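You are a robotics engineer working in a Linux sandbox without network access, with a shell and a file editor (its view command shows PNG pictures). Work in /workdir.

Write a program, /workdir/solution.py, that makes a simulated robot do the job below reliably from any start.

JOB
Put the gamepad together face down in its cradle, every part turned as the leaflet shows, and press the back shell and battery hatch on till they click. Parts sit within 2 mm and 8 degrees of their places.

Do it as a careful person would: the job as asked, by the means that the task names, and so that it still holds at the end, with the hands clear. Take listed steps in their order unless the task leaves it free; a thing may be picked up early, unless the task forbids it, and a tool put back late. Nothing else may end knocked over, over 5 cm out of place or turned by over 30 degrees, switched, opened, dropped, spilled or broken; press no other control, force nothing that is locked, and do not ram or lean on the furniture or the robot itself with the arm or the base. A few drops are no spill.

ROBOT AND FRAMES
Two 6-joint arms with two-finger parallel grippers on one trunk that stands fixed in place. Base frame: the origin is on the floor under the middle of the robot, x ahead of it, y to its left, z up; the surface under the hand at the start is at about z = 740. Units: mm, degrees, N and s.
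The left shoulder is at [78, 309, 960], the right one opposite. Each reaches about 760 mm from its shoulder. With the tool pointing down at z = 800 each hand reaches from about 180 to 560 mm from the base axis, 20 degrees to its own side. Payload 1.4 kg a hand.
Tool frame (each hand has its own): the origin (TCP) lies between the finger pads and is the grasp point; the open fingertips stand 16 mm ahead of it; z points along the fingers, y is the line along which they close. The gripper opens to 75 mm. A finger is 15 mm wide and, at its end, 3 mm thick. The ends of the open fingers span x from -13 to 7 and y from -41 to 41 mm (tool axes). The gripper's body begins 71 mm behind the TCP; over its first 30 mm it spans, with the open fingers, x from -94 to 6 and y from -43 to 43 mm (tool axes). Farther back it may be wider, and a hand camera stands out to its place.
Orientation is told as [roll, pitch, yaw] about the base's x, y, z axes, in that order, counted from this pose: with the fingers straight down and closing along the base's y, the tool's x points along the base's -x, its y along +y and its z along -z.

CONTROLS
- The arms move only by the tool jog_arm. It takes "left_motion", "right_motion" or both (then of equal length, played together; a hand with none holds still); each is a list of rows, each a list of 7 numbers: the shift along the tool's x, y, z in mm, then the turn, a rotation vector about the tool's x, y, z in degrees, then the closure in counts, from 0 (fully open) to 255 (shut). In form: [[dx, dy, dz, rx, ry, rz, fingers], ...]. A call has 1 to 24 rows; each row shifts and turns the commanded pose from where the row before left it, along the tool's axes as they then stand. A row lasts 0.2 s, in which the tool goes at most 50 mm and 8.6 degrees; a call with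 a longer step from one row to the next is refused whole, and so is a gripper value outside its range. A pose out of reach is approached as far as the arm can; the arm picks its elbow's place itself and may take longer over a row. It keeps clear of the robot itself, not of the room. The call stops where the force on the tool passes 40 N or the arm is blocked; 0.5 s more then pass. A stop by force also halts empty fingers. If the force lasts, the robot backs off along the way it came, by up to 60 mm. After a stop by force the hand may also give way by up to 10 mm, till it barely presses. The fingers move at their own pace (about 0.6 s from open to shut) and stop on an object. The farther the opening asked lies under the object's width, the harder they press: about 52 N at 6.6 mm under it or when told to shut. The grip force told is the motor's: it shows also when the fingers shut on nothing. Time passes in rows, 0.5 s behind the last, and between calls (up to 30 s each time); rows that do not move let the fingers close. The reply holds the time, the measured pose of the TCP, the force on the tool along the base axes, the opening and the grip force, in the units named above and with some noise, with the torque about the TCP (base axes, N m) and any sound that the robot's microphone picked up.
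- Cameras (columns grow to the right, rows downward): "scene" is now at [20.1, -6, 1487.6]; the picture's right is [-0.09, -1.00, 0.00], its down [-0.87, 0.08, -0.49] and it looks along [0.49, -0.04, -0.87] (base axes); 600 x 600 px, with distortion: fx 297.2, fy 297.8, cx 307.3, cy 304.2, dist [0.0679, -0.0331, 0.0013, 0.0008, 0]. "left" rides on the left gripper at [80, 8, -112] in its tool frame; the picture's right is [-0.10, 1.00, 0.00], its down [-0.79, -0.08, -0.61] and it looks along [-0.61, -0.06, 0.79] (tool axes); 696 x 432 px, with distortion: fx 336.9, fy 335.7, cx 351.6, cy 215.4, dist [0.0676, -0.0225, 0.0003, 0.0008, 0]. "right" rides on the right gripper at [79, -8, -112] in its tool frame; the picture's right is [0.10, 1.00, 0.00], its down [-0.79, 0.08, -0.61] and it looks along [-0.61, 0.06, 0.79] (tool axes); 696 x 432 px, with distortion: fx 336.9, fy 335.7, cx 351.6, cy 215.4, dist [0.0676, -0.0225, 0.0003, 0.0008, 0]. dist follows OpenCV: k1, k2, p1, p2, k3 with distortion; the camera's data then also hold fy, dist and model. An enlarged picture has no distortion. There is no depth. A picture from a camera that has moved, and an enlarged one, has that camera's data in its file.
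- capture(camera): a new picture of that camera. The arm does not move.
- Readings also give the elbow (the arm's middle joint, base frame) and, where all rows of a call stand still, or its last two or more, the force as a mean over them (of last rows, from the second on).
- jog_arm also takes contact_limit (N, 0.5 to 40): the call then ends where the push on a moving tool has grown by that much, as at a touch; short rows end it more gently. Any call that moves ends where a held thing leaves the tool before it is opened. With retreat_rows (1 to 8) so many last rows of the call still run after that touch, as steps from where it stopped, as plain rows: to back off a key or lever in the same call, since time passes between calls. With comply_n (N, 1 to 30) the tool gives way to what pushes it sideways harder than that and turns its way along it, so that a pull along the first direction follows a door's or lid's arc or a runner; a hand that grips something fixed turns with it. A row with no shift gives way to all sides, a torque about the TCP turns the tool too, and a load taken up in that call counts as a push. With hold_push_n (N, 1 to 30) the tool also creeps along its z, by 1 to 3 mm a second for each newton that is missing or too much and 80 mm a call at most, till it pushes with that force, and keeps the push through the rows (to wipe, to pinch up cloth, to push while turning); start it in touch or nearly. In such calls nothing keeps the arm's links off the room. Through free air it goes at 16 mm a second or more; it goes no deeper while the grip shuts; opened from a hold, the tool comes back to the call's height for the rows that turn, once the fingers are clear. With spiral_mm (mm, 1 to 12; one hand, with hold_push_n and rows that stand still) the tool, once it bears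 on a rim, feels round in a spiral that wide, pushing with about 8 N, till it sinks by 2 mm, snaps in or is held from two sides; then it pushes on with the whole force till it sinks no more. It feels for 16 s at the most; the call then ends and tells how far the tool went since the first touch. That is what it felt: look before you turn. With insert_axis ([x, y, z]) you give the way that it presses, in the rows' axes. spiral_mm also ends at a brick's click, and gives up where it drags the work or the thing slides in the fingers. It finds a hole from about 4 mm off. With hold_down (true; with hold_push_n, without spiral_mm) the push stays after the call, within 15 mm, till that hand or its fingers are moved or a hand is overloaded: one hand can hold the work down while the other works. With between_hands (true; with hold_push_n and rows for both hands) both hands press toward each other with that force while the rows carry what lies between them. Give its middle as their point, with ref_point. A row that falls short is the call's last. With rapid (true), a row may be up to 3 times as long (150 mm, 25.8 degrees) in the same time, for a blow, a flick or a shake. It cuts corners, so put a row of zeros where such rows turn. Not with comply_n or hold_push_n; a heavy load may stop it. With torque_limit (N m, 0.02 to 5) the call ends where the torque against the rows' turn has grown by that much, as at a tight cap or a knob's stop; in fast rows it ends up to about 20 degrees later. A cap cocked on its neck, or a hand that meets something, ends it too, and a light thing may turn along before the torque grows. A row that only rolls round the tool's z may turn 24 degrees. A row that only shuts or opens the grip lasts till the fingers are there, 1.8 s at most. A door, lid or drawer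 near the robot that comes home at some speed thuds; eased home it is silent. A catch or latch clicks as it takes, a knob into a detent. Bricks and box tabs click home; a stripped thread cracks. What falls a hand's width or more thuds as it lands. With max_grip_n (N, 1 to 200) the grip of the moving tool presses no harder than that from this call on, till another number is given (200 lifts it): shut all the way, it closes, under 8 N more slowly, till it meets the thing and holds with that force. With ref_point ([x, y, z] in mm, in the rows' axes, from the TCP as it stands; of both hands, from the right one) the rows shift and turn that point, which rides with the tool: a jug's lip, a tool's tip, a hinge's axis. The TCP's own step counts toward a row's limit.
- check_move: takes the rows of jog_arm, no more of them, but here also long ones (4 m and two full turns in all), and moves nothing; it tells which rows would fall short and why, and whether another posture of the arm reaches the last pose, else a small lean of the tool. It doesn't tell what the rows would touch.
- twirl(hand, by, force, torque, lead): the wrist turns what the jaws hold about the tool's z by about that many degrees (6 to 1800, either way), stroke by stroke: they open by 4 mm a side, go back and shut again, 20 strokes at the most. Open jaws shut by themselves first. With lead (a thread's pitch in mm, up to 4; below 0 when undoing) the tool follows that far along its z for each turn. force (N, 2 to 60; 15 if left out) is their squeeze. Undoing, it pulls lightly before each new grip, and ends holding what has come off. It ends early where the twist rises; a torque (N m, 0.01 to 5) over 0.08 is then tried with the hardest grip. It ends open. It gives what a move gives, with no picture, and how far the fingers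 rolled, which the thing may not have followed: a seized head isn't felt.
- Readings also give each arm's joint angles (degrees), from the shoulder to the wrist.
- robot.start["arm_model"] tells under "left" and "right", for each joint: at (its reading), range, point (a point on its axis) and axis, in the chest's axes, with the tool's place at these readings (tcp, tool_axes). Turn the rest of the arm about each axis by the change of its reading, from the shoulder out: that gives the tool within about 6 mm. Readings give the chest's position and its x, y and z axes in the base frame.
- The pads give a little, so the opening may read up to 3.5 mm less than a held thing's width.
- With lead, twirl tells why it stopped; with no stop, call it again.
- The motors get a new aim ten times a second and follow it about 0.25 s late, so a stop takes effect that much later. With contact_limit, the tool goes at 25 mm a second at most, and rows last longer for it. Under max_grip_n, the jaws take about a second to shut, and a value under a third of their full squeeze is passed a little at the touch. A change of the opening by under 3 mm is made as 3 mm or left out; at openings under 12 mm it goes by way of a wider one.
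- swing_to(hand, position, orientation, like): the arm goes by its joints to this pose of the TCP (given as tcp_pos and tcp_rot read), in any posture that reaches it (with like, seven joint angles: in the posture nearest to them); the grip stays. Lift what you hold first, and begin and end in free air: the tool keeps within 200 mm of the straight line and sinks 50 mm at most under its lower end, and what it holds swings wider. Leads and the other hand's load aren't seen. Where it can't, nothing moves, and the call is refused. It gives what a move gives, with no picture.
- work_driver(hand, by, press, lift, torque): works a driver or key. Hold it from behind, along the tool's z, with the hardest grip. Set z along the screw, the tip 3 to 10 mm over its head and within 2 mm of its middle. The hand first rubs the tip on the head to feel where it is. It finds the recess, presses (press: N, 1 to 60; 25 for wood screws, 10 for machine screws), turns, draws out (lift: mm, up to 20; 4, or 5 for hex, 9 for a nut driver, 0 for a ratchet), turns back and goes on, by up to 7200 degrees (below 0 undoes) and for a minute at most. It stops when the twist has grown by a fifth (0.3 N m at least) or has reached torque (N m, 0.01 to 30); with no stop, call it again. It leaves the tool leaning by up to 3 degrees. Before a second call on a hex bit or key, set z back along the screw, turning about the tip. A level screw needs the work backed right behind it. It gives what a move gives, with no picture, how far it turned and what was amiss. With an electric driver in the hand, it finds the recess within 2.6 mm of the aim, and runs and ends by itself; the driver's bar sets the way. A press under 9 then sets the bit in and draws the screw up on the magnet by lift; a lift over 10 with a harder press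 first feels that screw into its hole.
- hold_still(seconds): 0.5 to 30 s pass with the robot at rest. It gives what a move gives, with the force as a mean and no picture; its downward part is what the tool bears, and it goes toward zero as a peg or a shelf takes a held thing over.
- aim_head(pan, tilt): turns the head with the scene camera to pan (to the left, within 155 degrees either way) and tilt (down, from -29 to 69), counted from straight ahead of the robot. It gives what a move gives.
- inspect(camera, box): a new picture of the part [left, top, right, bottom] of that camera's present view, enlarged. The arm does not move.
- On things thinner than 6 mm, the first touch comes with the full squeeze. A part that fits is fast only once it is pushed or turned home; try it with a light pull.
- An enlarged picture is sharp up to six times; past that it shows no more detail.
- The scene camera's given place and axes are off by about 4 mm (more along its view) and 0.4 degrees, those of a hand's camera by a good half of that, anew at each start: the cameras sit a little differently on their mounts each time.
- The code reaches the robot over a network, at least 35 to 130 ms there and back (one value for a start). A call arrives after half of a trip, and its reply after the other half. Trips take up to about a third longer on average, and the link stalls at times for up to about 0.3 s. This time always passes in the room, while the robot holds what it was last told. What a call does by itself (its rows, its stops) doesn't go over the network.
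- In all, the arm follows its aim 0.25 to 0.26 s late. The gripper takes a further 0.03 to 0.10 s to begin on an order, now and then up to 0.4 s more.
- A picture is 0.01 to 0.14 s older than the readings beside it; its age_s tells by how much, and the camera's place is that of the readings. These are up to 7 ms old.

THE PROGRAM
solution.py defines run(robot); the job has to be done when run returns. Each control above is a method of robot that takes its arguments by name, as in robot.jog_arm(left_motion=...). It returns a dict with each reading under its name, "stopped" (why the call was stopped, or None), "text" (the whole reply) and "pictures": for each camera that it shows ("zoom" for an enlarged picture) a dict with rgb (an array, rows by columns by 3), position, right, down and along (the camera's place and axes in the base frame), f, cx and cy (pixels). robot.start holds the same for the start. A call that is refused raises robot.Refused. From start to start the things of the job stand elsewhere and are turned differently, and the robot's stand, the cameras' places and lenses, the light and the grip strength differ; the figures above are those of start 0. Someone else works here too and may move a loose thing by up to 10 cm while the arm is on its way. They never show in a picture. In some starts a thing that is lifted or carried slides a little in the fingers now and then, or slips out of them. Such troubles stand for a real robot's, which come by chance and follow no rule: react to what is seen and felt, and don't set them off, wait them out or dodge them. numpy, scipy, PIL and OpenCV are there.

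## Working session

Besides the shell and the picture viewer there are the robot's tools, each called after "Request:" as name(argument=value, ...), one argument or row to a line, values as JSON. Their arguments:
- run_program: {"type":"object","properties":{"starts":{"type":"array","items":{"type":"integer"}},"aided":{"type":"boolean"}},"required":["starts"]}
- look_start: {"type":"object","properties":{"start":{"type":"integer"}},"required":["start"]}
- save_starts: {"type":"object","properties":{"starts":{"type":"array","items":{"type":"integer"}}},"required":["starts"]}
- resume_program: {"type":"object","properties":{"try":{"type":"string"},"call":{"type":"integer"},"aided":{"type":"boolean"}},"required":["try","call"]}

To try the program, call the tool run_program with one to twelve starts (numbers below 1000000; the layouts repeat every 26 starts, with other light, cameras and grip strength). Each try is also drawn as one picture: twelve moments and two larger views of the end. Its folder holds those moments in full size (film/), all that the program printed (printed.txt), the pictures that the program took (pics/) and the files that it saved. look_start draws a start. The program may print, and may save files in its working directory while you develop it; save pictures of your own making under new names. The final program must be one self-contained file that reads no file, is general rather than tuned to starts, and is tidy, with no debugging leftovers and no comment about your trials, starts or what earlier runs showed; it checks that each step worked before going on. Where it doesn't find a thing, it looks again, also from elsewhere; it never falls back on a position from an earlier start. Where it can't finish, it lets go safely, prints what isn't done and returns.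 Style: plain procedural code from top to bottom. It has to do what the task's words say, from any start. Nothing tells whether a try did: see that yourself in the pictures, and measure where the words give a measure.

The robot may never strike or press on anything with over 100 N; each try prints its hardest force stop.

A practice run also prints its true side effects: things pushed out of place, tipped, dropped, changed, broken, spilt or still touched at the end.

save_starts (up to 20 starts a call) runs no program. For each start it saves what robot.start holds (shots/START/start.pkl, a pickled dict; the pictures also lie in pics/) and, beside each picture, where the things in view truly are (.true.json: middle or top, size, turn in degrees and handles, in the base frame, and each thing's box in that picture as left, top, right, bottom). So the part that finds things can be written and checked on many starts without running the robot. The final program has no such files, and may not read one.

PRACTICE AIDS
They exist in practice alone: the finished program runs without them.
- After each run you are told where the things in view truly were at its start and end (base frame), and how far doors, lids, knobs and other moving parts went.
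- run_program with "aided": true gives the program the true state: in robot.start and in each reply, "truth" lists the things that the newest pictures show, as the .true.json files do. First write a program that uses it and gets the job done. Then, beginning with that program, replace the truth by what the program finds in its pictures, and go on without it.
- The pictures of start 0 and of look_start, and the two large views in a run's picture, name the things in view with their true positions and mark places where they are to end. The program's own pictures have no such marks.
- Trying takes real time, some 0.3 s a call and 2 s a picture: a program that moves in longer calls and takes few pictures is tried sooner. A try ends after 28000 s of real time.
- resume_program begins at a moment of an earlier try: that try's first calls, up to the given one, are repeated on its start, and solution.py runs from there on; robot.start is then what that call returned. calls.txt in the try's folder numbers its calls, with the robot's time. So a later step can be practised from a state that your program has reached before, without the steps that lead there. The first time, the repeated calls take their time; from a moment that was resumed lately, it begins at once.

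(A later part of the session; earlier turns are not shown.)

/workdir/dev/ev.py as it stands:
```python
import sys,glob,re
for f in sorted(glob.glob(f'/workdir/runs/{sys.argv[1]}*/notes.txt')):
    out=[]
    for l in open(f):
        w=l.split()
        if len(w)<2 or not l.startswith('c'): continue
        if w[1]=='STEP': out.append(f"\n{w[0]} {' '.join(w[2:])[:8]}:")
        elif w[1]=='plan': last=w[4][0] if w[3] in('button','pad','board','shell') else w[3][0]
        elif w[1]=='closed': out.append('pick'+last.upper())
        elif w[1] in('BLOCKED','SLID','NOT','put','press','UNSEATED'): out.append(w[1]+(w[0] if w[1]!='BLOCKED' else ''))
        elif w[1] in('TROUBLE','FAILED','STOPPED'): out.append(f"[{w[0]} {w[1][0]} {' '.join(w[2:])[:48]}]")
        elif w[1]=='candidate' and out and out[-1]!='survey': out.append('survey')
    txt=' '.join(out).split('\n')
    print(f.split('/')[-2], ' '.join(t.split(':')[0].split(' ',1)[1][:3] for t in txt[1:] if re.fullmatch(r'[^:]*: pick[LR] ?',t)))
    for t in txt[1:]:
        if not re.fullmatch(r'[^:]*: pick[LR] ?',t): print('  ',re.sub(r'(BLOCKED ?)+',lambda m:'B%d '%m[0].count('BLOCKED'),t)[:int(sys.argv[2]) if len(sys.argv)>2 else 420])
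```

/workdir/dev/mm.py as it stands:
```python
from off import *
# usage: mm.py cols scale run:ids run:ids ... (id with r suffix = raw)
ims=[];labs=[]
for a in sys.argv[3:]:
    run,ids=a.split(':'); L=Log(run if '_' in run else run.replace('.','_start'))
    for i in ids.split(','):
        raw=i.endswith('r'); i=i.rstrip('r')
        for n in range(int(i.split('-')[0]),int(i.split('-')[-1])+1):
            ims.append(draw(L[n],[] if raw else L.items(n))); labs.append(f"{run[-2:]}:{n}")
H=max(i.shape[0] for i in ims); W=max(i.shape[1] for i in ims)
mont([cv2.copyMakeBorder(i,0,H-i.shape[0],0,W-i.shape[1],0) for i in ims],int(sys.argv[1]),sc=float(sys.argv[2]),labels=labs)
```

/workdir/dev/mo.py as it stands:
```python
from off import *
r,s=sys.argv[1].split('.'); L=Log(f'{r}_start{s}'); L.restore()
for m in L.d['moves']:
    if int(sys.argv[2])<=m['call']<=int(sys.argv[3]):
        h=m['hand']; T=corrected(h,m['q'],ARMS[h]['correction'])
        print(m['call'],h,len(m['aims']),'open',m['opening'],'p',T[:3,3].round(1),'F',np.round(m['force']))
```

Request:
run_program(
  starts=[25,39,40,49,50,26,27,28,29,30,31,32],
)

```text
start 25: the program ran to its end; ended at 911 s after 579 calls; force stops 0; side effects: none; picture: runs/040_start25/film.png
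truly, at the start (base frame, mm): pad button middle [364.0, 283.0, 757.0], turned 112.0 degrees; pad button middle [684.0, 387.0, 747.0], turned -97.0 degrees; home button middle [546.0, 82.0, 757.0], turned 172.0 degrees; pad button middle [617.0, 361.0, 757.0], turned 60.0 degrees; menu button middle [392.0, 331.0, 757.0], turned -21.0 degrees; large contact pad middle [550.0, 345.0, 759.0], turned -82.0 degrees; shoulder button middle [564.0, 219.0, 756.0], turned -93.0 degrees; rumble motor middle [420.0, -201.0, 758.0], turned -86.0 degrees; menu button middle [612.0, 394.0, 757.0], turned 160.0 degrees; large contact pad middle [550.0, 275.0, 759.0], turned -102.0 degrees; shoulder button middle [539.0, 153.0, 756.0], turned 169.0 degrees; rumble motor middle [379.0, -21.0, 758.0], turned -177.0 degrees; direction pad middle [493.0, 355.0, 757.0], turned -75.0 degrees; small contact pad middle [615.0, 315.0, 759.0], turned -98.0 degrees; gamepad circuit board middle [600.0, 85.0, 760.0], turned -86.0 degrees; penlight cell middle [450.0, -30.0, 758.0], turned -90.0 degrees
truly, at the end (base frame, mm): pad button middle [473.0, 179.0, 759.0], turned 113.0 degrees; pad button middle [791.0, 380.0, 747.0], turned 73.0 degrees; pad button middle [534.0, 231.0, 757.0], turned 107.0 degrees; home button middle [546.0, 82.0, 757.0], turned 172.0 degrees; pad button middle [485.0, 167.0, 759.0], turned 58.0 degrees; menu button middle [392.0, 331.0, 757.0], turned -21.0 degrees; large contact pad middle [550.0, 345.0, 759.0], turned -82.0 degrees; shoulder button middle [564.0, 219.0, 756.0], turned -93.0 degrees; rumble motor middle [420.0, -201.0, 758.0], turned -86.0 degrees; menu button middle [612.0, 394.0, 757.0], turned 160.0 degrees; large contact pad middle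 [550.0, 275.0, 759.0], turned -102.0 degrees; shoulder button middle [539.0, 153.0, 756.0], turned 169.0 degrees; rumble motor middle [379.0, -21.0, 758.0], turned -177.0 degrees; direction pad middle [493.0, 355.0, 757.0], turned -75.0 degrees; small contact pad middle [615.0, 315.0, 759.0], turned -98.0 degrees; gamepad circuit board middle [600.0, 85.0, 760.0], turned -86.0 degrees
Stopped: the red button could not be fitted. Not fitted: red button, purple button, menu button, menu button, white button, direction pad, shoulder button, shoulder button, large pad, large pad, small pad, motor, motor, circuit board, back shell, cell, cell, hatch.
real 1308 cpu 170

start 39: the program ran to its end; ended at 1397 s after 843 calls; force stops 0; side effects: none; picture: runs/040_start39/film.png
truly, at the start (base frame, mm): pad button middle [615.0, 94.0, 747.0], turned -77.0 degrees; pad button middle [315.0, 23.0, 757.0], turned -47.0 degrees; pad button middle [578.0, -17.0, 757.0], turned 177.0 degrees; home button middle [582.0, 54.0, 757.0], turned 72.0 degrees; pad button middle [484.0, -11.0, 757.0], turned 177.0 degrees; menu button middle [311.0, -27.0, 757.0], turned 97.0 degrees; large contact pad middle [500.0, 145.0, 759.0], turned -82.0 degrees; shoulder button middle [489.0, -123.0, 756.0], turned 51.0 degrees; rumble motor middle [391.0, -391.0, 758.0], turned -162.0 degrees; menu button middle [449.0, 100.0, 757.0], turned 160.0 degrees; large contact pad middle [500.0, 75.0, 759.0], turned -102.0 degrees; shoulder button middle [424.0, 202.0, 756.0], turned -165.0 degrees; rumble motor middle [433.0, -422.0, 758.0], turned -51.0 degrees; direction pad middle [591.0, 207.0, 757.0], turned 48.0 degrees; small contact pad middle [565.0, 115.0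, 759.0], turned -98.0 degrees; gamepad circuit board middle [550.0, -115.0, 760.0], turned -86.0 degrees
truly, at the end (base frame, mm): pad button middle [409.0, -34.0, 759.0], turned -118.0 degrees; home button middle [432.0, -80.0, 759.0], turned 99.0 degrees; pad button middle [436.0, -33.0, 759.0], turned -166.0 degrees; large contact pad middle [423.0, -125.0, 768.0], turned 0.0 degrees; menu button middle [417.0, -90.0, 759.0], turned 90.0 degrees; large contact pad middle [423.0, -34.0, 768.0], turned -2.0 degrees; shoulder button middle [453.0, -120.0, 765.0], turned -90.0 degrees; small contact pad middle [425.0, -80.0, 768.0], turned -90.0 degrees; gamepad circuit board middle [419.0, -80.0, 774.0], turned -90.0 degrees; gamepad back shell middle [403.0, -80.0, 779.0], turned -90.0 degrees; battery hatch middle [421.0, -80.0, 790.0], turned -90.0 degrees; green small plug middle [552.0, 453.0, 749.0], turned 90.0 degrees; purple small plug middle [553.0, 377.0, 749.0], turned 90.0 degrees; red flat plug middle [562.0, 415.0, 749.0], turned 90.0 degrees; gamepad front shell middle [403.0, -80.0, 767.0], turned -90.0 degrees; blue flat plug middle [564.0, 339.0, 749.0], turned 90.0 degrees
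real 2144 cpu 137

start 40: the program ran to its end; ended at 1749 s after 1066 calls; force stops 0; side effects: none; picture: runs/040_start40/film.png
truly, at the start (base frame, mm): pad button middle [246.0, 75.0, 747.0], turned -106.0 degrees; pad button middle [225.0, 217.0, 747.0], turned -118.0 degrees; pad button middle [498.0, 197.0, 757.0], turned -46.0 degrees; home button middle [356.0, 197.0, 757.0], turned -159.0 degrees; pad button middle [444.0, -34.0, 757.0], turned -108.0 degrees; menu button middle [566.0, 94.0, 747.0], turned -163.0 degrees; large contact pad middle [450.0, 145.0, 759.0], turned -82.0 degrees; shoulder button middle [392.0, 34.0, 756.0], turned 14.0 degrees; rumble motor middle [370.0, -417.0, 758.0], turned 111.0 degrees; menu button middle [538.0, 162.0, 757.0], turned 142.0 degrees; large contact pad middle [450.0, 75.0, 759.0], turned -102.0 degrees; shoulder button middle [433.0, -141.0, 756.0], turned 165.0 degrees; rumble motor middle [290.0, -220.0, 758.0], turned 45.0 degrees; direction pad middle [508.0, -4.0, 757.0], turned 76.0 degrees; small contact pad middle [515.0, 115.0, 759.0], turned -98.0 degrees; gamepad circuit board middle [500.0, -115.0, 760.0], turned -86.0 degrees
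truly, at the end (base frame, mm): home button middle [382.0, -79.0, 759.0], turned -107.0 degrees; pad button middle [386.0, -34.0, 759.0], turned -57.0 degrees; menu button middle [366.0, -68.0, 759.0], turned 89.0 degrees; large contact pad middle [373.0, -125.0, 768.0], turned 0.0 degrees; shoulder button middle [403.0, -38.0, 765.0], turned -92.0 degrees; large contact pad middle [373.0, -33.0, 768.0], turned -1.0 degrees; shoulder button middle [403.0, -120.0, 765.0], turned -89.0 degrees; direction pad middle [373.0, -125.0, 759.0], turned 0.0 degrees; small contact pad middle [375.0, -79.0, 768.0], turned -90.0 degrees; gamepad circuit board middle [369.0, -79.0, 774.0], turned -90.0 degrees; gamepad back shell middle [353.0, -80.0, 779.0], turned -90.0 degrees; battery hatch middle [371.0, -80.0, 790.0], turned -90.0 degrees; green small plug middle [502.0, 453.0, 749.0], turned 90.0 degrees; purple small plug middle [503.0, 377.0, 749.0], turned 90.0 degrees; red flat plug middle [511.0, 415.0, 749.0], turned 90.0 degrees; blue flat plug middle [513.0, 339.0, 749.0], turned 90.0 degrees
real 2593 cpu 144

start 49: the program ran to its end; ended at 1750 s after 1052 calls; force stops 0; side effects: none; picture: runs/040_start49/film.png
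truly, at the start (base frame, mm): pad button middle [526.0, 2.0, 757.0], turned -177.0 degrees; home button middle [628.0, 352.0, 757.0], turned 164.0 degrees; pad button middle [560.0, 353.0, 757.0], turned -125.0 degrees; menu button middle [370.0, 222.0, 754.0], turned -89.0 degrees; large contact pad middle [550.0, 295.0, 759.0], turned -82.0 degrees; shoulder button middle [521.0, 358.0, 756.0], turned -85.0 degrees; rumble motor middle [459.0, -262.0, 758.0], turned -26.0 degrees; large contact pad middle [550.0, 225.0, 759.0], turned -102.0 degrees; shoulder button middle [548.0, -91.0, 756.0], turned -128.0 degrees; rumble motor middle [397.0, -114.0, 758.0], turned -105.0 degrees; direction pad middle [493.0, 305.0, 757.0], turned -75.0 degrees; small contact pad middle [615.0, 265.0, 759.0], turned -98.0 degrees; gamepad circuit board middle [600.0, 35.0, 760.0], turned -86.0 degrees; penlight cell middle [542.0, 143.0, 757.0], turned 126.0 degrees; penlight cell middle [604.0, -87.0, 757.0], turned 121.0 degrees; gamepad back shell middle [578.0, -236.0, 760.0], turned -100.0 degrees
truly, at the end (base frame, mm): pad button middle [460.0, 116.0, 759.0], turned -164.0 degrees; home button middle [481.0, 69.0, 759.0], turned 88.0 degrees; pad button middle [486.0, 115.0, 759.0], turned -172.0 degrees; menu button middle [466.0, 81.0, 759.0], turned 90.0 degrees; shoulder button middle [502.0, 28.0, 765.0], turned -88.0 degrees; shoulder button middle [503.0, 110.0, 765.0], turned -88.0 degrees; gamepad circuit board middle [469.0, 69.0, 774.0], turned -91.0 degrees; penlight cell middle [461.0, 69.0, 788.0], turned 89.0 degrees; gamepad back shell middle [453.0, 69.0, 779.0], turned -91.0 degrees; battery hatch middle [471.0, 69.0, 790.0], turned -91.0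 degrees; yellow small plug middle [606.0, 451.0, 749.0], turned 90.0 degrees; purple small plug middle [603.0, 527.0, 749.0], turned 90.0 degrees; blue flat plug middle [614.0, 489.0, 749.0], turned 90.0 degrees
real 2458 cpu 169

start 50: the program ran to its end; ended at 1986 s after 1229 calls; force stops 0; side effects: none; picture: runs/040_start50/film.png
truly, at the start (base frame, mm): pad button middle [406.0, 74.0, 757.0], turned -26.0 degrees; pad button middle [382.0, -46.0, 746.0], turned -118.0 degrees; pad button middle [597.0, 1.0, 757.0], turned 13.0 degrees; home button middle [557.0, 77.0, 757.0], turned -11.0 degrees; pad button middle [487.0, 74.0, 757.0], turned 78.0 degrees; menu button middle [425.0, 236.0, 757.0], turned -85.0 degrees; large contact pad middle [600.0, 195.0, 759.0], turned -82.0 degrees; shoulder button middle [527.0, 187.0, 756.0], turned 10.0 degrees; rumble motor middle [533.0, -350.0, 758.0], turned 151.0 degrees; menu button middle [638.0, 243.0, 757.0], turned -15.0 degrees; large contact pad middle [600.0, 125.0, 759.0], turned -102.0 degrees; shoulder button middle [657.0, 44.0, 756.0], turned 55.0 degrees; rumble motor middle [519.0, -291.0, 758.0], turned 33.0 degrees; direction pad middle [491.0, 261.0, 757.0], turned -27.0 degrees; small contact pad middle [665.0, 165.0, 759.0], turned -98.0 degrees; gamepad circuit board middle [650.0, -65.0, 760.0], turned -86.0 degrees
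truly, at the end (base frame, mm): pad button middle [522.0, 30.0, 759.0], turned 38.0 degrees; pad button middle [509.0, 17.0, 759.0], turned 91.0 degrees; home button middle [531.0, -29.0, 759.0], turned -42.0 degrees; pad button middle [535.0, 16.0, 759.0], turned -148.0 degrees; menu button middle [517.0, -18.0, 759.0], turned -90.0 degrees; large contact pad middle [524.0, -75.0, 768.0], turned -179.0 degrees; shoulder button middle [553.0, -70.0, 765.0], turned -90.0 degrees; rumble motor middle [476.0, -93.0, 767.0], turned -89.0 degrees; large contact pad middle [523.0, 17.0, 768.0], turned -89.0 degrees; shoulder button middle [552.0, 12.0, 765.0], turned -90.0 degrees; rumble motor middle [476.0, 33.0, 767.0], turned -89.0 degrees; gamepad circuit board middle [519.0, -29.0, 774.0], turned -89.0 degrees; penlight cell middle [490.0, -236.0, 757.0], turned -64.0 degrees; penlight cell middle [521.0, -165.0, 757.0], turned 130.0 degrees; gamepad back shell middle [518.0, -416.0, 764.0], turned 12.0 degrees; battery hatch middle [462.0, -352.0, 758.0], turned -23.0 degrees
Stopped: the back shell could not be fitted. Not fitted: back shell, cell, cell, hatch.
real 2939 cpu 224

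start 26: the program ran to its end; ended at 1924 s after 1150 calls; force stops 1, the hardest at 40 N; side effects: none; picture: runs/040_start26/film.png
truly, at the start (base frame, mm): pad button middle [373.0, 71.0, 757.0], turned -142.0 degrees; pad button middle [369.0, 248.0, 757.0], turned 126.0 degrees; pad button middle [615.0, 226.0, 757.0], turned 110.0 degrees; home button middle [534.0, -22.0, 757.0], turned 7.0 degrees; pad button middle [505.0, 213.0, 757.0], turned -84.0 degrees; large contact pad middle [550.0, 195.0, 759.0], turned -82.0 degrees; shoulder button middle [637.0, 255.0, 756.0], turned -3.0 degrees; rumble motor middle [397.0, -166.0, 758.0], turned -80.0 degrees; menu button middle [434.0, 247.0, 757.0], turned 6.0 degrees; large contact pad middle [550.0, 125.0, 759.0], turned -102.0 degrees; shoulder button middle [603.0, 87.0, 756.0], turned 79.0 degrees; rumble motor middle [377.0, -230.0, 758.0], turned -138.0 degrees; direction pad middle [510.0, 254.0, 757.0], turned 42.0 degrees; small contact pad middle [615.0, 165.0, 759.0], turned -98.0 degrees; gamepad circuit board middle [600.0, -65.0, 760.0], turned -86.0 degrees; penlight cell middle [444.0, -201.0, 760.0], turned 96.0 degrees
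truly, at the end (base frame, mm): pad button middle [473.0, 29.0, 759.0], turned -139.0 degrees; pad button middle [473.0, 2.0, 759.0], turned -178.0 degrees; home button middle [481.0, -30.0, 759.0], turned -37.0 degrees; shoulder button middle [503.0, -71.0, 765.0], turned -89.0 degrees; menu button middle [467.0, -42.0, 759.0], turned -90.0 degrees; gamepad circuit board middle [469.0, -31.0, 774.0], turned -90.0 degrees; penlight cell middle [481.0, -30.0, 788.0], turned -90.0 degrees; gamepad back shell middle [453.0, -31.0, 779.0], turned -90.0 degrees; battery hatch middle [471.0, -30.0, 790.0], turned 90.0 degrees; purple small plug middle [603.0, 427.0, 749.0], turned 90.0 degrees; green small plug middle [602.0, 503.0, 749.0], turned 90.0 degrees; red flat plug middle [612.0, 465.0, 749.0], turned 90.0 degrees; yellow small plug middle [606.0, 351.0, 749.0], turned 90.0 degrees; blue flat plug middle [614.0, 389.0, 749.0], turned 90.0 degrees
real 3757 cpu 175

start 27: the program ran to its end; ended at 1419 s after 819 calls; force stops 0; side effects: none; picture: runs/040_start27/film.png
truly, at the start (base frame, mm): pad button middle [586.0, 118.0, 747.0], turned 38.0 degrees; pad button middle [246.0, 115.0, 747.0], turned -178.0 degrees; pad button middle [399.0, 84.0, 757.0], turned -153.0 degrees; home button middle [354.0, 84.0, 757.0], turned 43.0 degrees; pad button middle [429.0, 12.0, 757.0], turned -105.0 degrees; menu button middle [246.0, 181.0, 747.0], turned 64.0 degrees; large contact pad middle [450.0, 195.0, 759.0], turned -82.0 degrees; shoulder button middle [383.0, 243.0, 756.0], turned 55.0 degrees; rumble motor middle [582.0, -113.0, 748.0], turned -54.0 degrees; menu button middle [414.0, 251.0, 757.0], turned -81.0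 degrees; large contact pad middle [450.0, 125.0, 759.0], turned -102.0 degrees; shoulder button middle [484.0, 248.0, 756.0], turned 164.0 degrees; rumble motor middle [302.0, -333.0, 758.0], turned 5.0 degrees; direction pad middle [437.0, 49.0, 757.0], turned 88.0 degrees; small contact pad middle [515.0, 165.0, 759.0], turned -98.0 degrees; gamepad circuit board middle [500.0, -65.0, 760.0], turned -86.0 degrees
truly, at the end (base frame, mm): pad button middle [373.0, 4.0, 759.0], turned -136.0 degrees; pad button middle [359.0, 17.0, 759.0], turned -70.0 degrees; home button middle [382.0, -30.0, 759.0], turned -6.0 degrees; pad button middle [385.0, 17.0, 759.0], turned -127.0 degrees; menu button middle [367.0, -19.0, 759.0], turned -90.0 degrees; large contact pad middle [373.0, -75.0, 768.0], turned -90.0 degrees; shoulder button middle [403.0, 12.0, 765.0], turned -89.0 degrees; rumble motor middle [326.0, 33.0, 767.0], turned -89.0 degrees; menu button middle [367.0, -41.0, 759.0], turned -90.0 degrees; large contact pad middle [372.0, 17.0, 768.0], turned 1.0 degrees; direction pad middle [373.0, -75.0, 759.0], turned 0.0 degrees; small contact pad middle [374.0, -30.0, 768.0], turned -88.0 degrees; gamepad circuit board middle [369.0, -29.0, 774.0], turned -90.0 degrees; gamepad back shell middle [352.0, -29.0, 779.0], turned -90.0 degrees; battery hatch middle [370.0, -29.0, 790.0], turned 90.0 degrees; purple small plug middle [503.0, 427.0, 749.0], turned 90.0 degrees
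real 2038 cpu 139

start 28: the program ran to its end; ended at 1793 s after 1040 calls; force stops 0; side effects: none; picture: runs/040_start28/film.png
truly, at the start (base frame, mm): pad button middle [243.0, 246.0, 747.0], turned 119.0 degrees; pad button middle [282.0, 138.0, 757.0], turned 91.0 degrees; pad button middle [406.0, 256.0, 757.0], turned -1.0 degrees; home button middle [464.0, 154.0, 757.0], turned 130.0 degrees; pad button middle [430.0, 122.0, 757.0], turned 1.0 degrees; menu button middle [312.0, 352.0, 757.0], turned 51.0 degrees; large contact pad middle [450.0, 295.0, 759.0], turned -82.0 degrees; shoulder button middle [442.0, 26.0, 756.0], turned 80.0 degrees; rumble motor middle [273.0, -152.0, 758.0], turned 5.0 degrees; menu button middle [457.0, 351.0, 757.0], turned -67.0 degrees; large contact pad middle [450.0, 225.0, 759.0], turned -102.0 degrees; shoulder button middle [495.0, 204.0, 756.0], turned 83.0 degrees; rumble motor middle [472.0, -148.0, 758.0], turned 105.0 degrees; direction pad middle [395.0, 338.0, 757.0], turned 22.0 degrees; small contact pad middle [515.0, 265.0, 759.0], turned -98.0 degrees; gamepad circuit board middle [500.0, 35.0, 760.0], turned -86.0 degrees
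truly, at the end (base frame, mm): pad button middle [373.0, 129.0, 759.0], turned 105.0 degrees; pad button middle [373.0, 102.0, 759.0], turned 158.0 degrees; pad button middle [359.0, 115.0, 759.0], turned -1.0 degrees; home button middle [381.0, 70.0, 759.0], turned 55.0 degrees; pad button middle [385.0, 116.0, 759.0], turned -52.0 degrees; menu button middle [367.0, 80.0, 759.0], turned -91.0 degrees; large contact pad middle [373.0, 24.0, 768.0], turned -89.0 degrees; shoulder button middle [403.0, 110.0, 765.0], turned -90.0 degrees; menu button middle [366.0, 59.0, 759.0], turned 90.0 degrees; large contact pad middle [373.0, 115.0, 768.0], turned -180.0 degrees; shoulder button middle [403.0, 29.0, 765.0], turned -91.0 degrees; direction pad middle [372.0, 24.0, 759.0], turned -90.0 degrees; gamepad circuit board middle [369.0, 69.0, 774.0], turned -90.0 degrees; gamepad back shell middle [353.0, 70.0, 779.0], turned -90.0 degrees; battery hatch middle [371.0, 69.0, 790.0], turned -90.0 degrees; yellow small plug middle [506.0, 451.0, 749.0], turned 90.0 degrees
real 2467 cpu 163

start 29: the program ran to its end; ended at 1477 s after 890 calls; force stops 0; side effects: none; picture: runs/040_start29/film.png
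truly, at the start (base frame, mm): pad button middle [361.0, 226.0, 757.0], turned 25.0 degrees; pad button middle [361.0, -4.0, 757.0], turned 169.0 degrees; pad button middle [604.0, 254.0, 757.0], turned -22.0 degrees; home button middle [492.0, 248.0, 757.0], turned -164.0 degrees; pad button middle [457.0, 247.0, 757.0], turned -177.0 degrees; menu button middle [417.0, 246.0, 757.0], turned 93.0 degrees; large contact pad middle [550.0, 195.0, 759.0], turned -82.0 degrees; shoulder button middle [603.0, 95.0, 756.0], turned 111.0 degrees; rumble motor middle [428.0, -333.0, 758.0], turned 30.0 degrees; menu button middle [445.0, 210.0, 759.0], turned -90.0 degrees; large contact pad middle [550.0, 125.0, 759.0], turned -102.0 degrees; shoulder button middle [585.0, 34.0, 756.0], turned -125.0 degrees; rumble motor middle [378.0, -237.0, 758.0], turned 4.0 degrees; direction pad middle [539.0, 266.0, 757.0], turned 4.0 degrees; small contact pad middle [615.0, 165.0, 759.0], turned -98.0 degrees; gamepad circuit board middle [600.0, -65.0, 760.0], turned -86.0 degrees
truly, at the end (base frame, mm): pad button middle [474.0, 29.0, 759.0], turned -66.0 degrees; pad button middle [487.0, 15.0, 759.0], turned 129.0 degrees; menu button middle [467.0, -41.0, 759.0], turned 89.0 degrees; menu button middle [467.0, -19.0, 759.0], turned -91.0 degrees; large contact pad middle [473.0, 16.0, 768.0], turned -90.0 degrees; shoulder button middle [503.0, 11.0, 765.0], turned -91.0 degrees; gamepad circuit board middle [469.0, -30.0, 774.0], turned -91.0 degrees; gamepad back shell middle [453.0, -30.0, 779.0], turned -91.0 degrees; battery hatch middle [471.0, -30.0, 790.0], turned -91.0 degrees; purple small plug middle [603.0, 427.0, 749.0], turned 90.0 degrees; green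 small plug middle [602.0, 503.0, 749.0], turned 90.0 degrees; red flat plug middle [612.0, 465.0, 749.0], turned 90.0 degrees; yellow small plug middle [606.0, 351.0, 749.0], turned 90.0 degrees; blue flat plug middle [614.0, 389.0, 749.0], turned 90.0 degrees
real 2207 cpu 160

start 30: the program ran to its end; ended at 1969 s after 1121 calls; force stops 0; side effects: none; picture: runs/040_start30/film.png
truly, at the start (base frame, mm): pad button middle [344.0, -67.0, 747.0], turned -74.0 degrees; pad button middle [343.0, 166.0, 747.0], turned 120.0 degrees; pad button middle [537.0, -51.0, 757.0], turned -70.0 degrees; home button middle [618.0, -28.0, 757.0], turned 178.0 degrees; pad button middle [536.0, -15.0, 757.0], turned 106.0 degrees; menu button middle [411.0, 195.0, 757.0], turned 127.0 degrees; large contact pad middle [550.0, 145.0, 759.0], turned -82.0 degrees; shoulder button middle [531.0, 214.0, 756.0], turned -76.0 degrees; rumble motor middle [384.0, -262.0, 758.0], turned 16.0 degrees; menu button middle [623.0, 174.0, 757.0], turned -25.0 degrees; large contact pad middle [550.0, 75.0, 759.0], turned -102.0 degrees; shoulder button middle [620.0, 62.0, 756.0], turned -157.0 degrees; rumble motor middle [489.0, -301.0, 758.0], turned -165.0 degrees; direction pad middle [577.0, 211.0, 757.0], turned 64.0 degrees; small contact pad middle [615.0, 115.0, 759.0], turned -98.0 degrees; gamepad circuit board middle [600.0, -115.0, 760.0], turned -86.0 degrees
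truly, at the end (base frame, mm): pad button middle [472.0, -47.0, 759.0], turned 92.0 degrees; pad button middle [460.0, -35.0, 759.0], turned -73.0 degrees; home button middle [482.0, -80.0, 759.0], turned -130.0 degrees; pad button middle [486.0, -35.0, 759.0], turned 168.0 degrees; menu button middle [467.0, -70.0, 759.0], turned 90.0 degrees; large contact pad middle [473.0, -127.0, 768.0], turned 0.0 degrees; large contact pad middle [473.0, -35.0, 768.0], turned -90.0 degrees; shoulder button middle [503.0, -40.0, 765.0], turned -88.0 degrees; gamepad circuit board middle [469.0, -81.0, 774.0], turned -90.0 degrees; gamepad back shell middle [453.0, -80.0, 779.0], turned -90.0 degrees; battery hatch middle [471.0, -80.0, 790.0], turned -90.0 degrees; gamepad front shell middle [453.0, -80.0, 767.0], turned -90.0 degrees; green small plug middle [602.0, 453.0, 749.0], turned 90.0 degrees; purple small plug middle [603.0, 377.0, 749.0], turned 90.0 degrees; red flat plug middle [612.0, 415.0, 749.0], turned 90.0 degrees
real 3238 cpu 203

start 31: the program ran to its end; ended at 1373 s after 818 calls; force stops 0; side effects: none; picture: runs/040_start31/film.png
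truly, at the start (base frame, mm): pad button middle [256.0, 361.0, 757.0], turned -3.0 degrees; pad button middle [264.0, 223.0, 757.0], turned 66.0 degrees; pad button middle [542.0, 198.0, 757.0], turned -178.0 degrees; home button middle [329.0, 338.0, 756.0], turned 20.0 degrees; pad button middle [517.0, 310.0, 757.0], turned 154.0 degrees; menu button middle [307.0, 364.0, 757.0], turned -154.0 degrees; large contact pad middle [450.0, 295.0, 759.0], turned -82.0 degrees; shoulder button middle [472.0, 132.0, 756.0], turned -12.0 degrees; rumble motor middle [571.0, -130.0, 749.0], turned 59.0 degrees; menu button middle [343.0, 275.0, 757.0], turned -116.0 degrees; large contact pad middle [450.0, 225.0, 759.0], turned -102.0 degrees; shoulder button middle [509.0, 187.0, 756.0], turned 10.0 degrees; rumble motor middle [390.0, -244.0, 758.0], turned -125.0 degrees; direction pad middle [393.0, 305.0, 757.0], turned -75.0 degrees; small contact pad middle [515.0, 265.0, 759.0], turned -98.0 degrees; gamepad circuit board middle [500.0, 35.0, 760.0], turned -86.0 degrees
truly, at the end (base frame, mm): pad button middle [373.0, 103.0, 759.0], turned 118.0 degrees; pad button middle [359.0, 116.0, 759.0], turned 152.0 degrees; home button middle [381.0, 70.0, 759.0], turned -100.0 degrees; pad button middle [385.0, 116.0, 759.0], turned 108.0 degrees; menu button middle [367.0, 59.0, 759.0], turned 90.0 degrees; large contact pad middle [372.0, 24.0, 768.0], turned -1.0 degrees; rumble motor middle [326.0, 133.0, 767.0], turned -90.0 degrees; menu button middle [366.0, 81.0, 759.0], turned 91.0 degrees; large contact pad middle [373.0, 116.0, 768.0], turned -180.0 degrees; shoulder button middle [402.0, 29.0, 765.0], turned -88.0 degrees; direction pad middle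 [373.0, 24.0, 759.0], turned 180.0 degrees; small contact pad middle [375.0, 70.0, 768.0], turned -90.0 degrees; gamepad circuit board middle [369.0, 69.0, 774.0], turned -91.0 degrees; penlight cell middle [379.0, 70.0, 788.0], turned -91.0 degrees; penlight cell middle [361.0, 71.0, 788.0], turned 90.0 degrees; gamepad back shell middle [353.0, 70.0, 779.0], turned -90.0 degrees
real 2059 cpu 147

start 32: the program ran to its end; ended at 1802 s after 1104 calls; force stops 0; side effects: none; picture: runs/040_start32/film.png
truly, at the start (base frame, mm): pad button middle [328.0, 103.0, 757.0], turned 37.0 degrees; pad button middle [314.0, 317.0, 757.0], turned -127.0 degrees; pad button middle [491.0, 34.0, 757.0], turned -12.0 degrees; home button middle [395.0, 230.0, 757.0], turned -112.0 degrees; pad button middle [480.0, 85.0, 757.0], turned 85.0 degrees; menu button middle [316.0, 249.0, 757.0], turned 58.0 degrees; large contact pad middle [500.0, 245.0, 759.0], turned -82.0 degrees; shoulder button middle [520.0, 95.0, 756.0], turned -68.0 degrees; rumble motor middle [321.0, -99.0, 758.0], turned -171.0 degrees; menu button middle [549.0, 147.0, 757.0], turned 60.0 degrees; large contact pad middle [500.0, 175.0, 759.0], turned -102.0 degrees; shoulder button middle [417.0, 130.0, 756.0], turned 84.0 degrees; rumble motor middle [337.0, -157.0, 758.0], turned -132.0 degrees; direction pad middle [568.0, 306.0, 757.0], turned 63.0 degrees; small contact pad middle [565.0, 215.0, 759.0], turned -98.0 degrees; gamepad circuit board middle [550.0, -15.0, 760.0], turned -86.0 degrees
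truly, at the end (base frame, mm): pad button middle [423.0, 79.0, 759.0], turned 63.0 degrees; pad button middle [423.0, 53.0, 759.0], turned -87.0 degrees; pad button middle [410.0, 66.0, 759.0], turned -22.0 degrees; home button middle [432.0, 20.0, 759.0], turned -76.0 degrees; pad button middle [436.0, 66.0, 759.0], turned 85.0 degrees; menu button middle [417.0, 9.0, 759.0], turned -89.0 degrees; shoulder button middle [453.0, 61.0, 765.0], turned -85.0 degrees; menu button middle [417.0, 31.0, 759.0], turned 91.0 degrees; large contact pad middle [423.0, 66.0, 768.0], turned -1.0 degrees; shoulder button middle [453.0, -21.0, 765.0], turned -90.0 degrees; direction pad middle [423.0, -26.0, 759.0], turned 90.0 degrees; gamepad circuit board middle [419.0, 19.0, 774.0], turned -90.0 degrees; gamepad back shell middle [403.0, 20.0, 779.0], turned -90.0 degrees; battery hatch middle [421.0, 20.0, 790.0], turned -90.0 degrees; purple small plug middle [553.0, 477.0, 749.0], turned 90.0 degrees; yellow small plug middle [556.0, 401.0, 749.0], turned 90.0 degrees
real 3752 cpu 184
```

```bash
cd /workdir/dev; python3 ev.py 040 150 | cut -c1-600
```

```text
040_start25 yel gre
   c131 red butt: pickL [c147 T the fingers did not close on the red button] survey pickL [c181 T the fingers did not close on the red button] pickL [c19
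040_start26 yel gre red men whi dir lar lar mot cir cel cel
   c152 purple b: pickL SLIDc173 B2 
   c212 menu but: pickL NOTc228 putc228 pickR 
   c369 shoulder: pickL NOTc383 putc383 pickL 
   c426 shoulder: pickL NOTc443 putc443 pickR 
   c573 small pa: pickL NOTc586 putc586 pickR 
   c625 motor: pickR B1 
   c739 back she: pickR B1 NOTc770 putc770 pickR pressc815 [c824 S stopped in row 13 (left hand): the force on the ] NOTc826 pickL pressc857 NOTc867 pick
   c1105 hatch: pickR pressc1138
040_start27 yel red pur men men whi dir sho sho lar lar sma mot cir cel cel
   c91 green bu: pickL NOTc108 putc108 pickL 
   c545 motor: pickR NOTc562 putc562 pickR 
   c671 back she: pickR pressc704 
   c777 hatch: pickR pressc809
040_start28 yel gre red whi dir sho sho lar lar sma mot
   c152 purple b: pickL B1 
   c194 menu but: pickL B2 
   c255 menu but: pickL [c270 T the fingers did not close on the menu button] survey pickL NOTc306 putc306 pickL SLIDc330 NOTc330 putc330 pickL B1 
   c649 motor: pickR B1 
   c713 circuit : pickL B1 
   c757 back she: pickR [c773 S stopped in row 7 (right hand): the held thing le] [c773 T the arm was stopped] pickR NOTc794 putc794 pickR pressc835 
   c846 cell: pickR NOTc862 putc862 pickL B1 
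   c913 cell: pickR B2 
   c968 hatch: pickR NOTc987 putc987 pickL pressc1030
040_start29 gre red men whi dir lar lar mot cir cel
   c60 yellow b: [c65 T the yellow button is not where it was] survey pickL NOTc98 putc98 pickL 
   c195 purple b: pickL B1 
   c238 menu but: pickL B1 
   c371 shoulder: pickL SLIDc385 NOTc385 putc385 pickL 
   c419 shoulder: pickL NOTc432 putc432 pickR 
   c555 small pa: pickL NOTc569 putc569 pickR 
   c639 motor: pickR SLIDc653 
   c712 back she: pickR pressc741 
   c752 cell: pickR NOTc773 putc773 pickR 
   c844 hatch: pickR pressc878
040_start30 yel red pur men lar mot mot cir cel
   c87 green bu: survey pickR 
   c271 menu but: pickL NOTc289 putc289 pickR 
   c326 white bu: pickR NOTc343 putc343 pickR 
   c379 directio: pickL NOTc394 putc394 pickR 
   c438 shoulder: pickL NOTc456 putc456 pickR 
   c499 shoulder: pickL NOTc520 putc520 pickR 
   c608 large pa: pickL NOTc620 putc620 pickR 
   c658 small pa: pickL NOTc671 putc671 pickR 
   c808 back she: pickR NOTc824 putc824 pickR B2 pressc898 NOTc908 pickR B3 pressc984 
   c1028 cell: pickR NOTc1044 putc1044 pickR 
   c1082 hatch: pickR pressc1110
040_start31 yel gre red pur men men dir sho sho lar sma mot cir cel cel
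   c249 white bu: pickL NOTc267 putc267 pickL 
   c429 large pa: pickL B1 
   c534 motor: pickR NOTc553 putc553 pickR 
   c656 back she: pickR pressc695 
   c769 hatch: pickR pressc804
040_start32 yel gre red pur men men whi sho sho lar lar sma mot mot cir cel
   c291 directio: pickL [c304 T the fingers did not close on the direction pad] survey pickL 
   c628 back she: pickR pressc657 NOTc667 pickL B3 pressc755 NOTc766 pickL B6 NOTc873 putc873 pickL B3 pressc965 
   c1008 cell: pickR NOTc1021 putc1021 pickL 
   c1060 hatch: pickR pressc1090
040_start39 yel gre red pur men men sho lar lar sma mot mot cir cel cel
   c246 white bu: pickL B3 
   c317 directio: [c333 T the fingers met something on their way to the di] pickL 
   c412 shoulder: pickL NOTc427 putc427 pickR 
   c687 back she: pickR pressc718 
   c802 hatch: pickR pressc832
040_start40 yel gre pur men men whi dir sho sho lar lar sma mot mot cir cel cel
   c118 red butt: pickL [c133 T the fingers did not close on the red button] pickL [c151 T the fingers did not close on the red button] pickL [c169 T the
   c920 back she: pickR pressc952 
   c1026 hatch: pickR pressc1054
040_start49 yel gre dir sho lar lar mot mot cir cel
   c122 red butt: pickL NOTc137 putc137 pickL 
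   c184 purple b: pickL NOTc203 putc203 pickL B1 
   c257 menu but: pickL NOTc274 putc274 pickL 
   c313 menu but: pickL NOTc327 putc327 pickL NOTc353 putc353 pickL NOTc377 putc377 pickL NOTc405 putc405 pickL 
   c440 white bu: pickL B1 
   c504 shoulder: pickR NOTc520 putc520 pickL 
   c678 small pa: pickL NOTc695 putc695 pickL 
   c846 back she: pickR pressc881 
   c890 cell: pickL NOTc909 putc909 pickL 
   c987 hatch: pickR NOTc1005 putc1005 pickL pressc1042
040_start50 yel gre men whi mot cir
   c121 red butt: pickR NOTc138 putc138 pickR 
   c186 purple b: pickR B4 
   c301 menu but: pickL SLIDc315 NOTc315 putc315 pickR 
   c392 directio: pickL NOTc407 putc407 pickR 
   c451 shoulder: pickL NOTc470 putc470 pickR 
   c513 shoulder: pickL NOTc531 putc531 pickR 
   c599 large pa: pickL B1 
   c643 large pa: pickL NOTc656 putc656 pickR 
   c692 small pa: pickL NOTc707 putc707 pickR 
   c750 motor: pickR [c765 T the fingers did not close on the motor] survey pickR NOTc798 putc798 pickL B1 
   c920 back she: pickR B1 pressc966 NOTc976 survey
```

```bash
cd /workdir; cut -c1-230 runs/040_start25/notes.txt | sed -n '/STEP red/,$p' | grep -v "step\|base\|flat\|observed\|sink\|dipped\|candidate" | head -60
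```

```text
c131 STEP red button
c133 examine red button #56 score=0.66 off=[-7.51 -1.06 -0.02 0.26 -0.19 19.25] T=[680.92 392.59 747.05 0 0 21.67] up=[-0 0 1]
c133 plan red button left False cost=13.72 pick=4.09 lift=0.00 width=13.20 q=[8.01 65.89 60.41 14.61 90.5 3.01] lean=[-40 0]
c136 examine red button #57 score=0.61 off=[-1.73 -0.17 0.03 -0.17 0.29 17.55] T=[679.19 392.42 747.07 -0.11 0.33 39.22] up=[-0.01 0 1]
c136 plan red button left False cost=13.54 pick=3.92 lift=0.00 width=13.20 q=[7.68 65.63 60.77 14.79 88.8 0.69] lean=[-39.7 -0.17]
c143 before closing #58 off=[-0.23 0.11 0.51 -0.36 -0.19 0.54] gap=27.00
c144 closed 0.50 13.20 force=0.10
c147 TROUBLE the fingers did not close on the red button
c152   tumbled score=0.01 other=0.01
c152 examine red button #59 score=0.01 off=[-18.04 -0.83 -0.44 -40.67 106.65 109.34] T=[661.15 391.59 746.63 3.1 -123.59 -122.7] up=[0.05 1 -0]
c154   tumbled score=0.23 other=0.29
c154 examine red button #60 score=0.29 off=[39.55 -6.73 -0.8 -42.51 52.13 152.42] T=[718.74 385.69 746.27 22 -60.54 -143.59] up=[-0.1 0.73 0.68]
c167 examine red button #71 score=0.61 off=[-9.18 -2.4 -0.2 2.01 -10.67 -3.77] T=[716.94 381.27 746.3 62.75 61.03 95.15] up=[0.22 0.94 0.25]
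c167 plan red button left False cost=27.48 pick=7.64 lift=0.00 width=13.20 q=[6.22 73.97 47.45 14.9 87.76 -2.75] lean=[-44.53 -1.92]
c170 examine red button #72 score=0.51 off=[-2.42 0.81 0.08 -13.77 -3.09 -3.75] T=[714.52 382.08 746.38 52.38 65.8 83.63] up=[-0.03 0.97 0.26]
c170 plan red button left False cost=26.57 pick=6.72 lift=0.00 width=13.20 q=[6.2 72.84 49.92 13.28 87.41 -2.51] lean=[-44.85 -1.52]
c177 before closing #73 off=[0.78 0.42 0.87 -0.05 -0.27 0] gap=26.80
c178 closed 0.00 13.20 force=0.10
c181 TROUBLE the fingers did not close on the red button
c186 examine red button #74 score=0.67 off=[14.78 7.96 0.2 0.25 14.97 -12.43] T=[729.3 390.04 746.58 69.91 68.31 68.3] up=[-0 1 -0]
c186 plan red button left False cost=36.35 pick=14.88 lift=2.87 width=13.20 q=[4.37 77.53 42.05 14.73 83.21 16.6] lean=[-43.07 15]
c189 examine red button #75 score=0.58 off=[-2.62 -3.27 0.01 -15.23 -0.02 0.86] T=[726.68 386.77 746.58 58.02 75.35 57.72] up=[-0.26 0.96 0]
c189 plan red button left False cost=34.32 pick=12.84 lift=0.06 width=13.20 q=[8.02 78.31 39 18.69 95.78 7.81] lean=[-45.25 -0.23]
c195 before closing #76 off=[-1.09 -0.03 -2.82 0.01 0.11 -0.03] gap=26.50
c196 closed 0.00 13.20 force=0.20
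c199 TROUBLE the fingers did not close on the red button
c216 examine red button #87 score=0.61 off=[-11.29 -0.2 -0.14 -16.62 -3.08 -7.68] T=[734.63 391.92 746.38 43.15 62.49 22.17] up=[-0.65 0.72 0.25]
c216 plan red button left False cost=29.05 pick=9.21 lift=2.54 width=13.20 q=[6.76 76.8 44.08 12.52 95.15 30.44] lean=[-42.82 17.07]
c219 examine red button #88 score=0.54 off=[0.12 1.77 -0.02 12.4 -4.93 3.59] T=[734.75 393.69 746.36 50.79 57.47 33.94] up=[-0.46 0.85 0.25]
c219 plan red button left False cost=29.06 pick=9.22 lift=2.36 width=13.20 q=[7.24 77.57 42.15 14.18 96.36 30.16] lean=[-43.09 15.9]
c226 before closing #89 off=[-0.27 -0.15 -2.6 0.03 -0.14 -0.08] gap=23.90
c227 closed 0.00 13.20 force=15.10
c230 TROUBLE the fingers did not close on the red button
c235 examine red button #90 score=0.66 off=[10.08 -3.29 0.25 31.77 1.45 -1.59] T=[744.83 390.4 746.6 79.94 49.1 49.11] up=[-0 1 0]
c235 plan red button left False cost=40.90 pick=18.73 lift=3.20 width=13.20 q=[9.59 79.92 39.7 12.31 108.25 36.97] lean=[-47.73 15]
c238 examine red button #91 score=0.55 off=[-6.29 3.41 -0.07 10.79 -5.78 0.09] T=[738.54 393.81 746.54 85.97 40.95 58.54] up=[0.21 0.98 0.01]
c238 plan red button left False cost=39.27 pick=17.10 lift=3.20 width=13.20 q=[10.62 79.14 40.83 13.01 110.55 35.8] lean=[-48.75 12.24]
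c245 before closing #92 off=[-0.24 0.31 0.79 -0.16 0.08 -0.04] gap=26.80
c246 closed 0.00 13.20 force=0.20
c249 TROUBLE the fingers did not close on the red button
c302 examine red button #127 score=0.65 off=[-6.23 0.72 -0.47 -14.08 0.95 -2.07] T=[738.67 390.19 746.62 80.02 49.28 49] up=[-0 1 -0]
c302 plan red button left False cost=42.00 pick=19.83 lift=3.19 width=13.20 q=[9.67 77.44 44.69 10.02 108.27 37.01] lean=[-47.6 14.9]
c305 examine red button #128 score=0.55 off=[-0.21 4.21 -0.07 11.61 -6.38 -0.01] T=[738.46 394.4 746.54 86.42 40.29 59.17] up=[0.23 0.97 0]
c305 plan red button left False cost=44.00 pick=21.83 lift=3.20 width=13.20 q=[10.51 78.52 42.31 11.79 110.02 36.31] lean=[-48.52 13.14]
c312 before closing #129 off=[1.17 0.53 1.84 -0.19 -0.43 -0.42] gap=27.00
c313 closed 0.00 13.20 force=0.00
c316 TROUBLE the fingers did not close on the red button
c321 examine red button #130 score=0.65 off=[5.66 -5.4 0.01 1.79 -0.58 0.11] T=[744.12 389 746.55 87.59 39.21 60.54] up=[0.26 0.97 -0]
c321 plan red button left False cost=48.78 pick=26.61 lift=3.20 width=13.20 q=[9.45 79.46 40.68 11.76 108.05 36.79] lean=[-47.72 15]
c324 examine red button #131 score=0.55 off=[-5.37 5.33 -0 0.27 -0.44 -0.04] T=[738.75 394.33 746.55 87.56 38.76 60.94] up=[0.27 0.96 0]
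c324 plan red button left False cost=47.86 pick=26.38 lift=2.96 width=13.20 q=[9.04 81.83 33.11 20.69 104.75 37.91] lean=[-43.22 15.44]
c329 before closing #132 off=[0.28 0.41 1.12 0.14 -0.09 0.04] gap=20.50
c330 closed 0.00 13.20 force=0.10
c333 TROUBLE the fingers did not close on the red button
c384 examine red button #165 score=0.63 off=[-5 3.91 -0.09 11.1 -5.44 -5.71] T=[739.74 393.27 746.57 86.6 40.76 58.71] up=[0.22 0.98 -0]
c384 plan red button left False cost=48.94 pick=26.77 lift=2.56 width=13.20 q=[10.39 79.68 39.55 13.9 109.98 36.16] lean=[-48.23 12.73]
c387 examine red button #166 score=0.55 off=[-2.14 2.77 0.03 -10.63 4.95 0.17] T=[737.6 396.03 746.6 80.2 48.5 50.11] up=[0.02 1 0]
c387 plan red button left False cost=50.72 pick=29.24 lift=3.01 width=13.20 q=[9.08 80.68 35.61 19.1 104.35 38.18] lean=[-43.06 16]
c396 before closing #167 off=[-0.9 -0.43 -2.09 0.44 0.28 -0.41] gap=22.90
c397 closed 0.00 13.20 force=41.40
```

```bash
cd /workdir/dev; python3 mm.py 4 0.5 040.25:56,57,58,59r,71,72,73,74,75,76,88,89; python3 mo.py 040.25 136 147
```

```text
137 left 1 open 27.0 p [673.3 391.2 789.7] F [-4. -1.  3.]
138 left 7 open 27.0 p [672.2 391.8 776.7] F [-2.  0.  3.]
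139 left 4 open 27.0 p [674.8 392.2 779.1] F [-0.  1. -0.]
140 left 7 open 27.0 p [674.4 392.1 766.2] F [-0. -1.  3.]
141 left 4 open 27.0 p [674.7 391.9 766.8] F [ 6. -0. -1.]
142 left 6 open 27.0 p [672.6 391.5 762. ] F [-3.  0.  2.]
144 left 1 open 0.5 p [672.5 391.6 761.5] F [-7. -1.  3.]
145 left 3 open 16.4 p [672.7 391.6 762.3] F [-0.  0.  1.]
146 left 7 open 16.4 p [671.6 391.5 788.1] F [-1. -1. -4.]
147 left 1 open 74.6 p [672.3 391.6 790.9] F [-2. -1. -2.]
```

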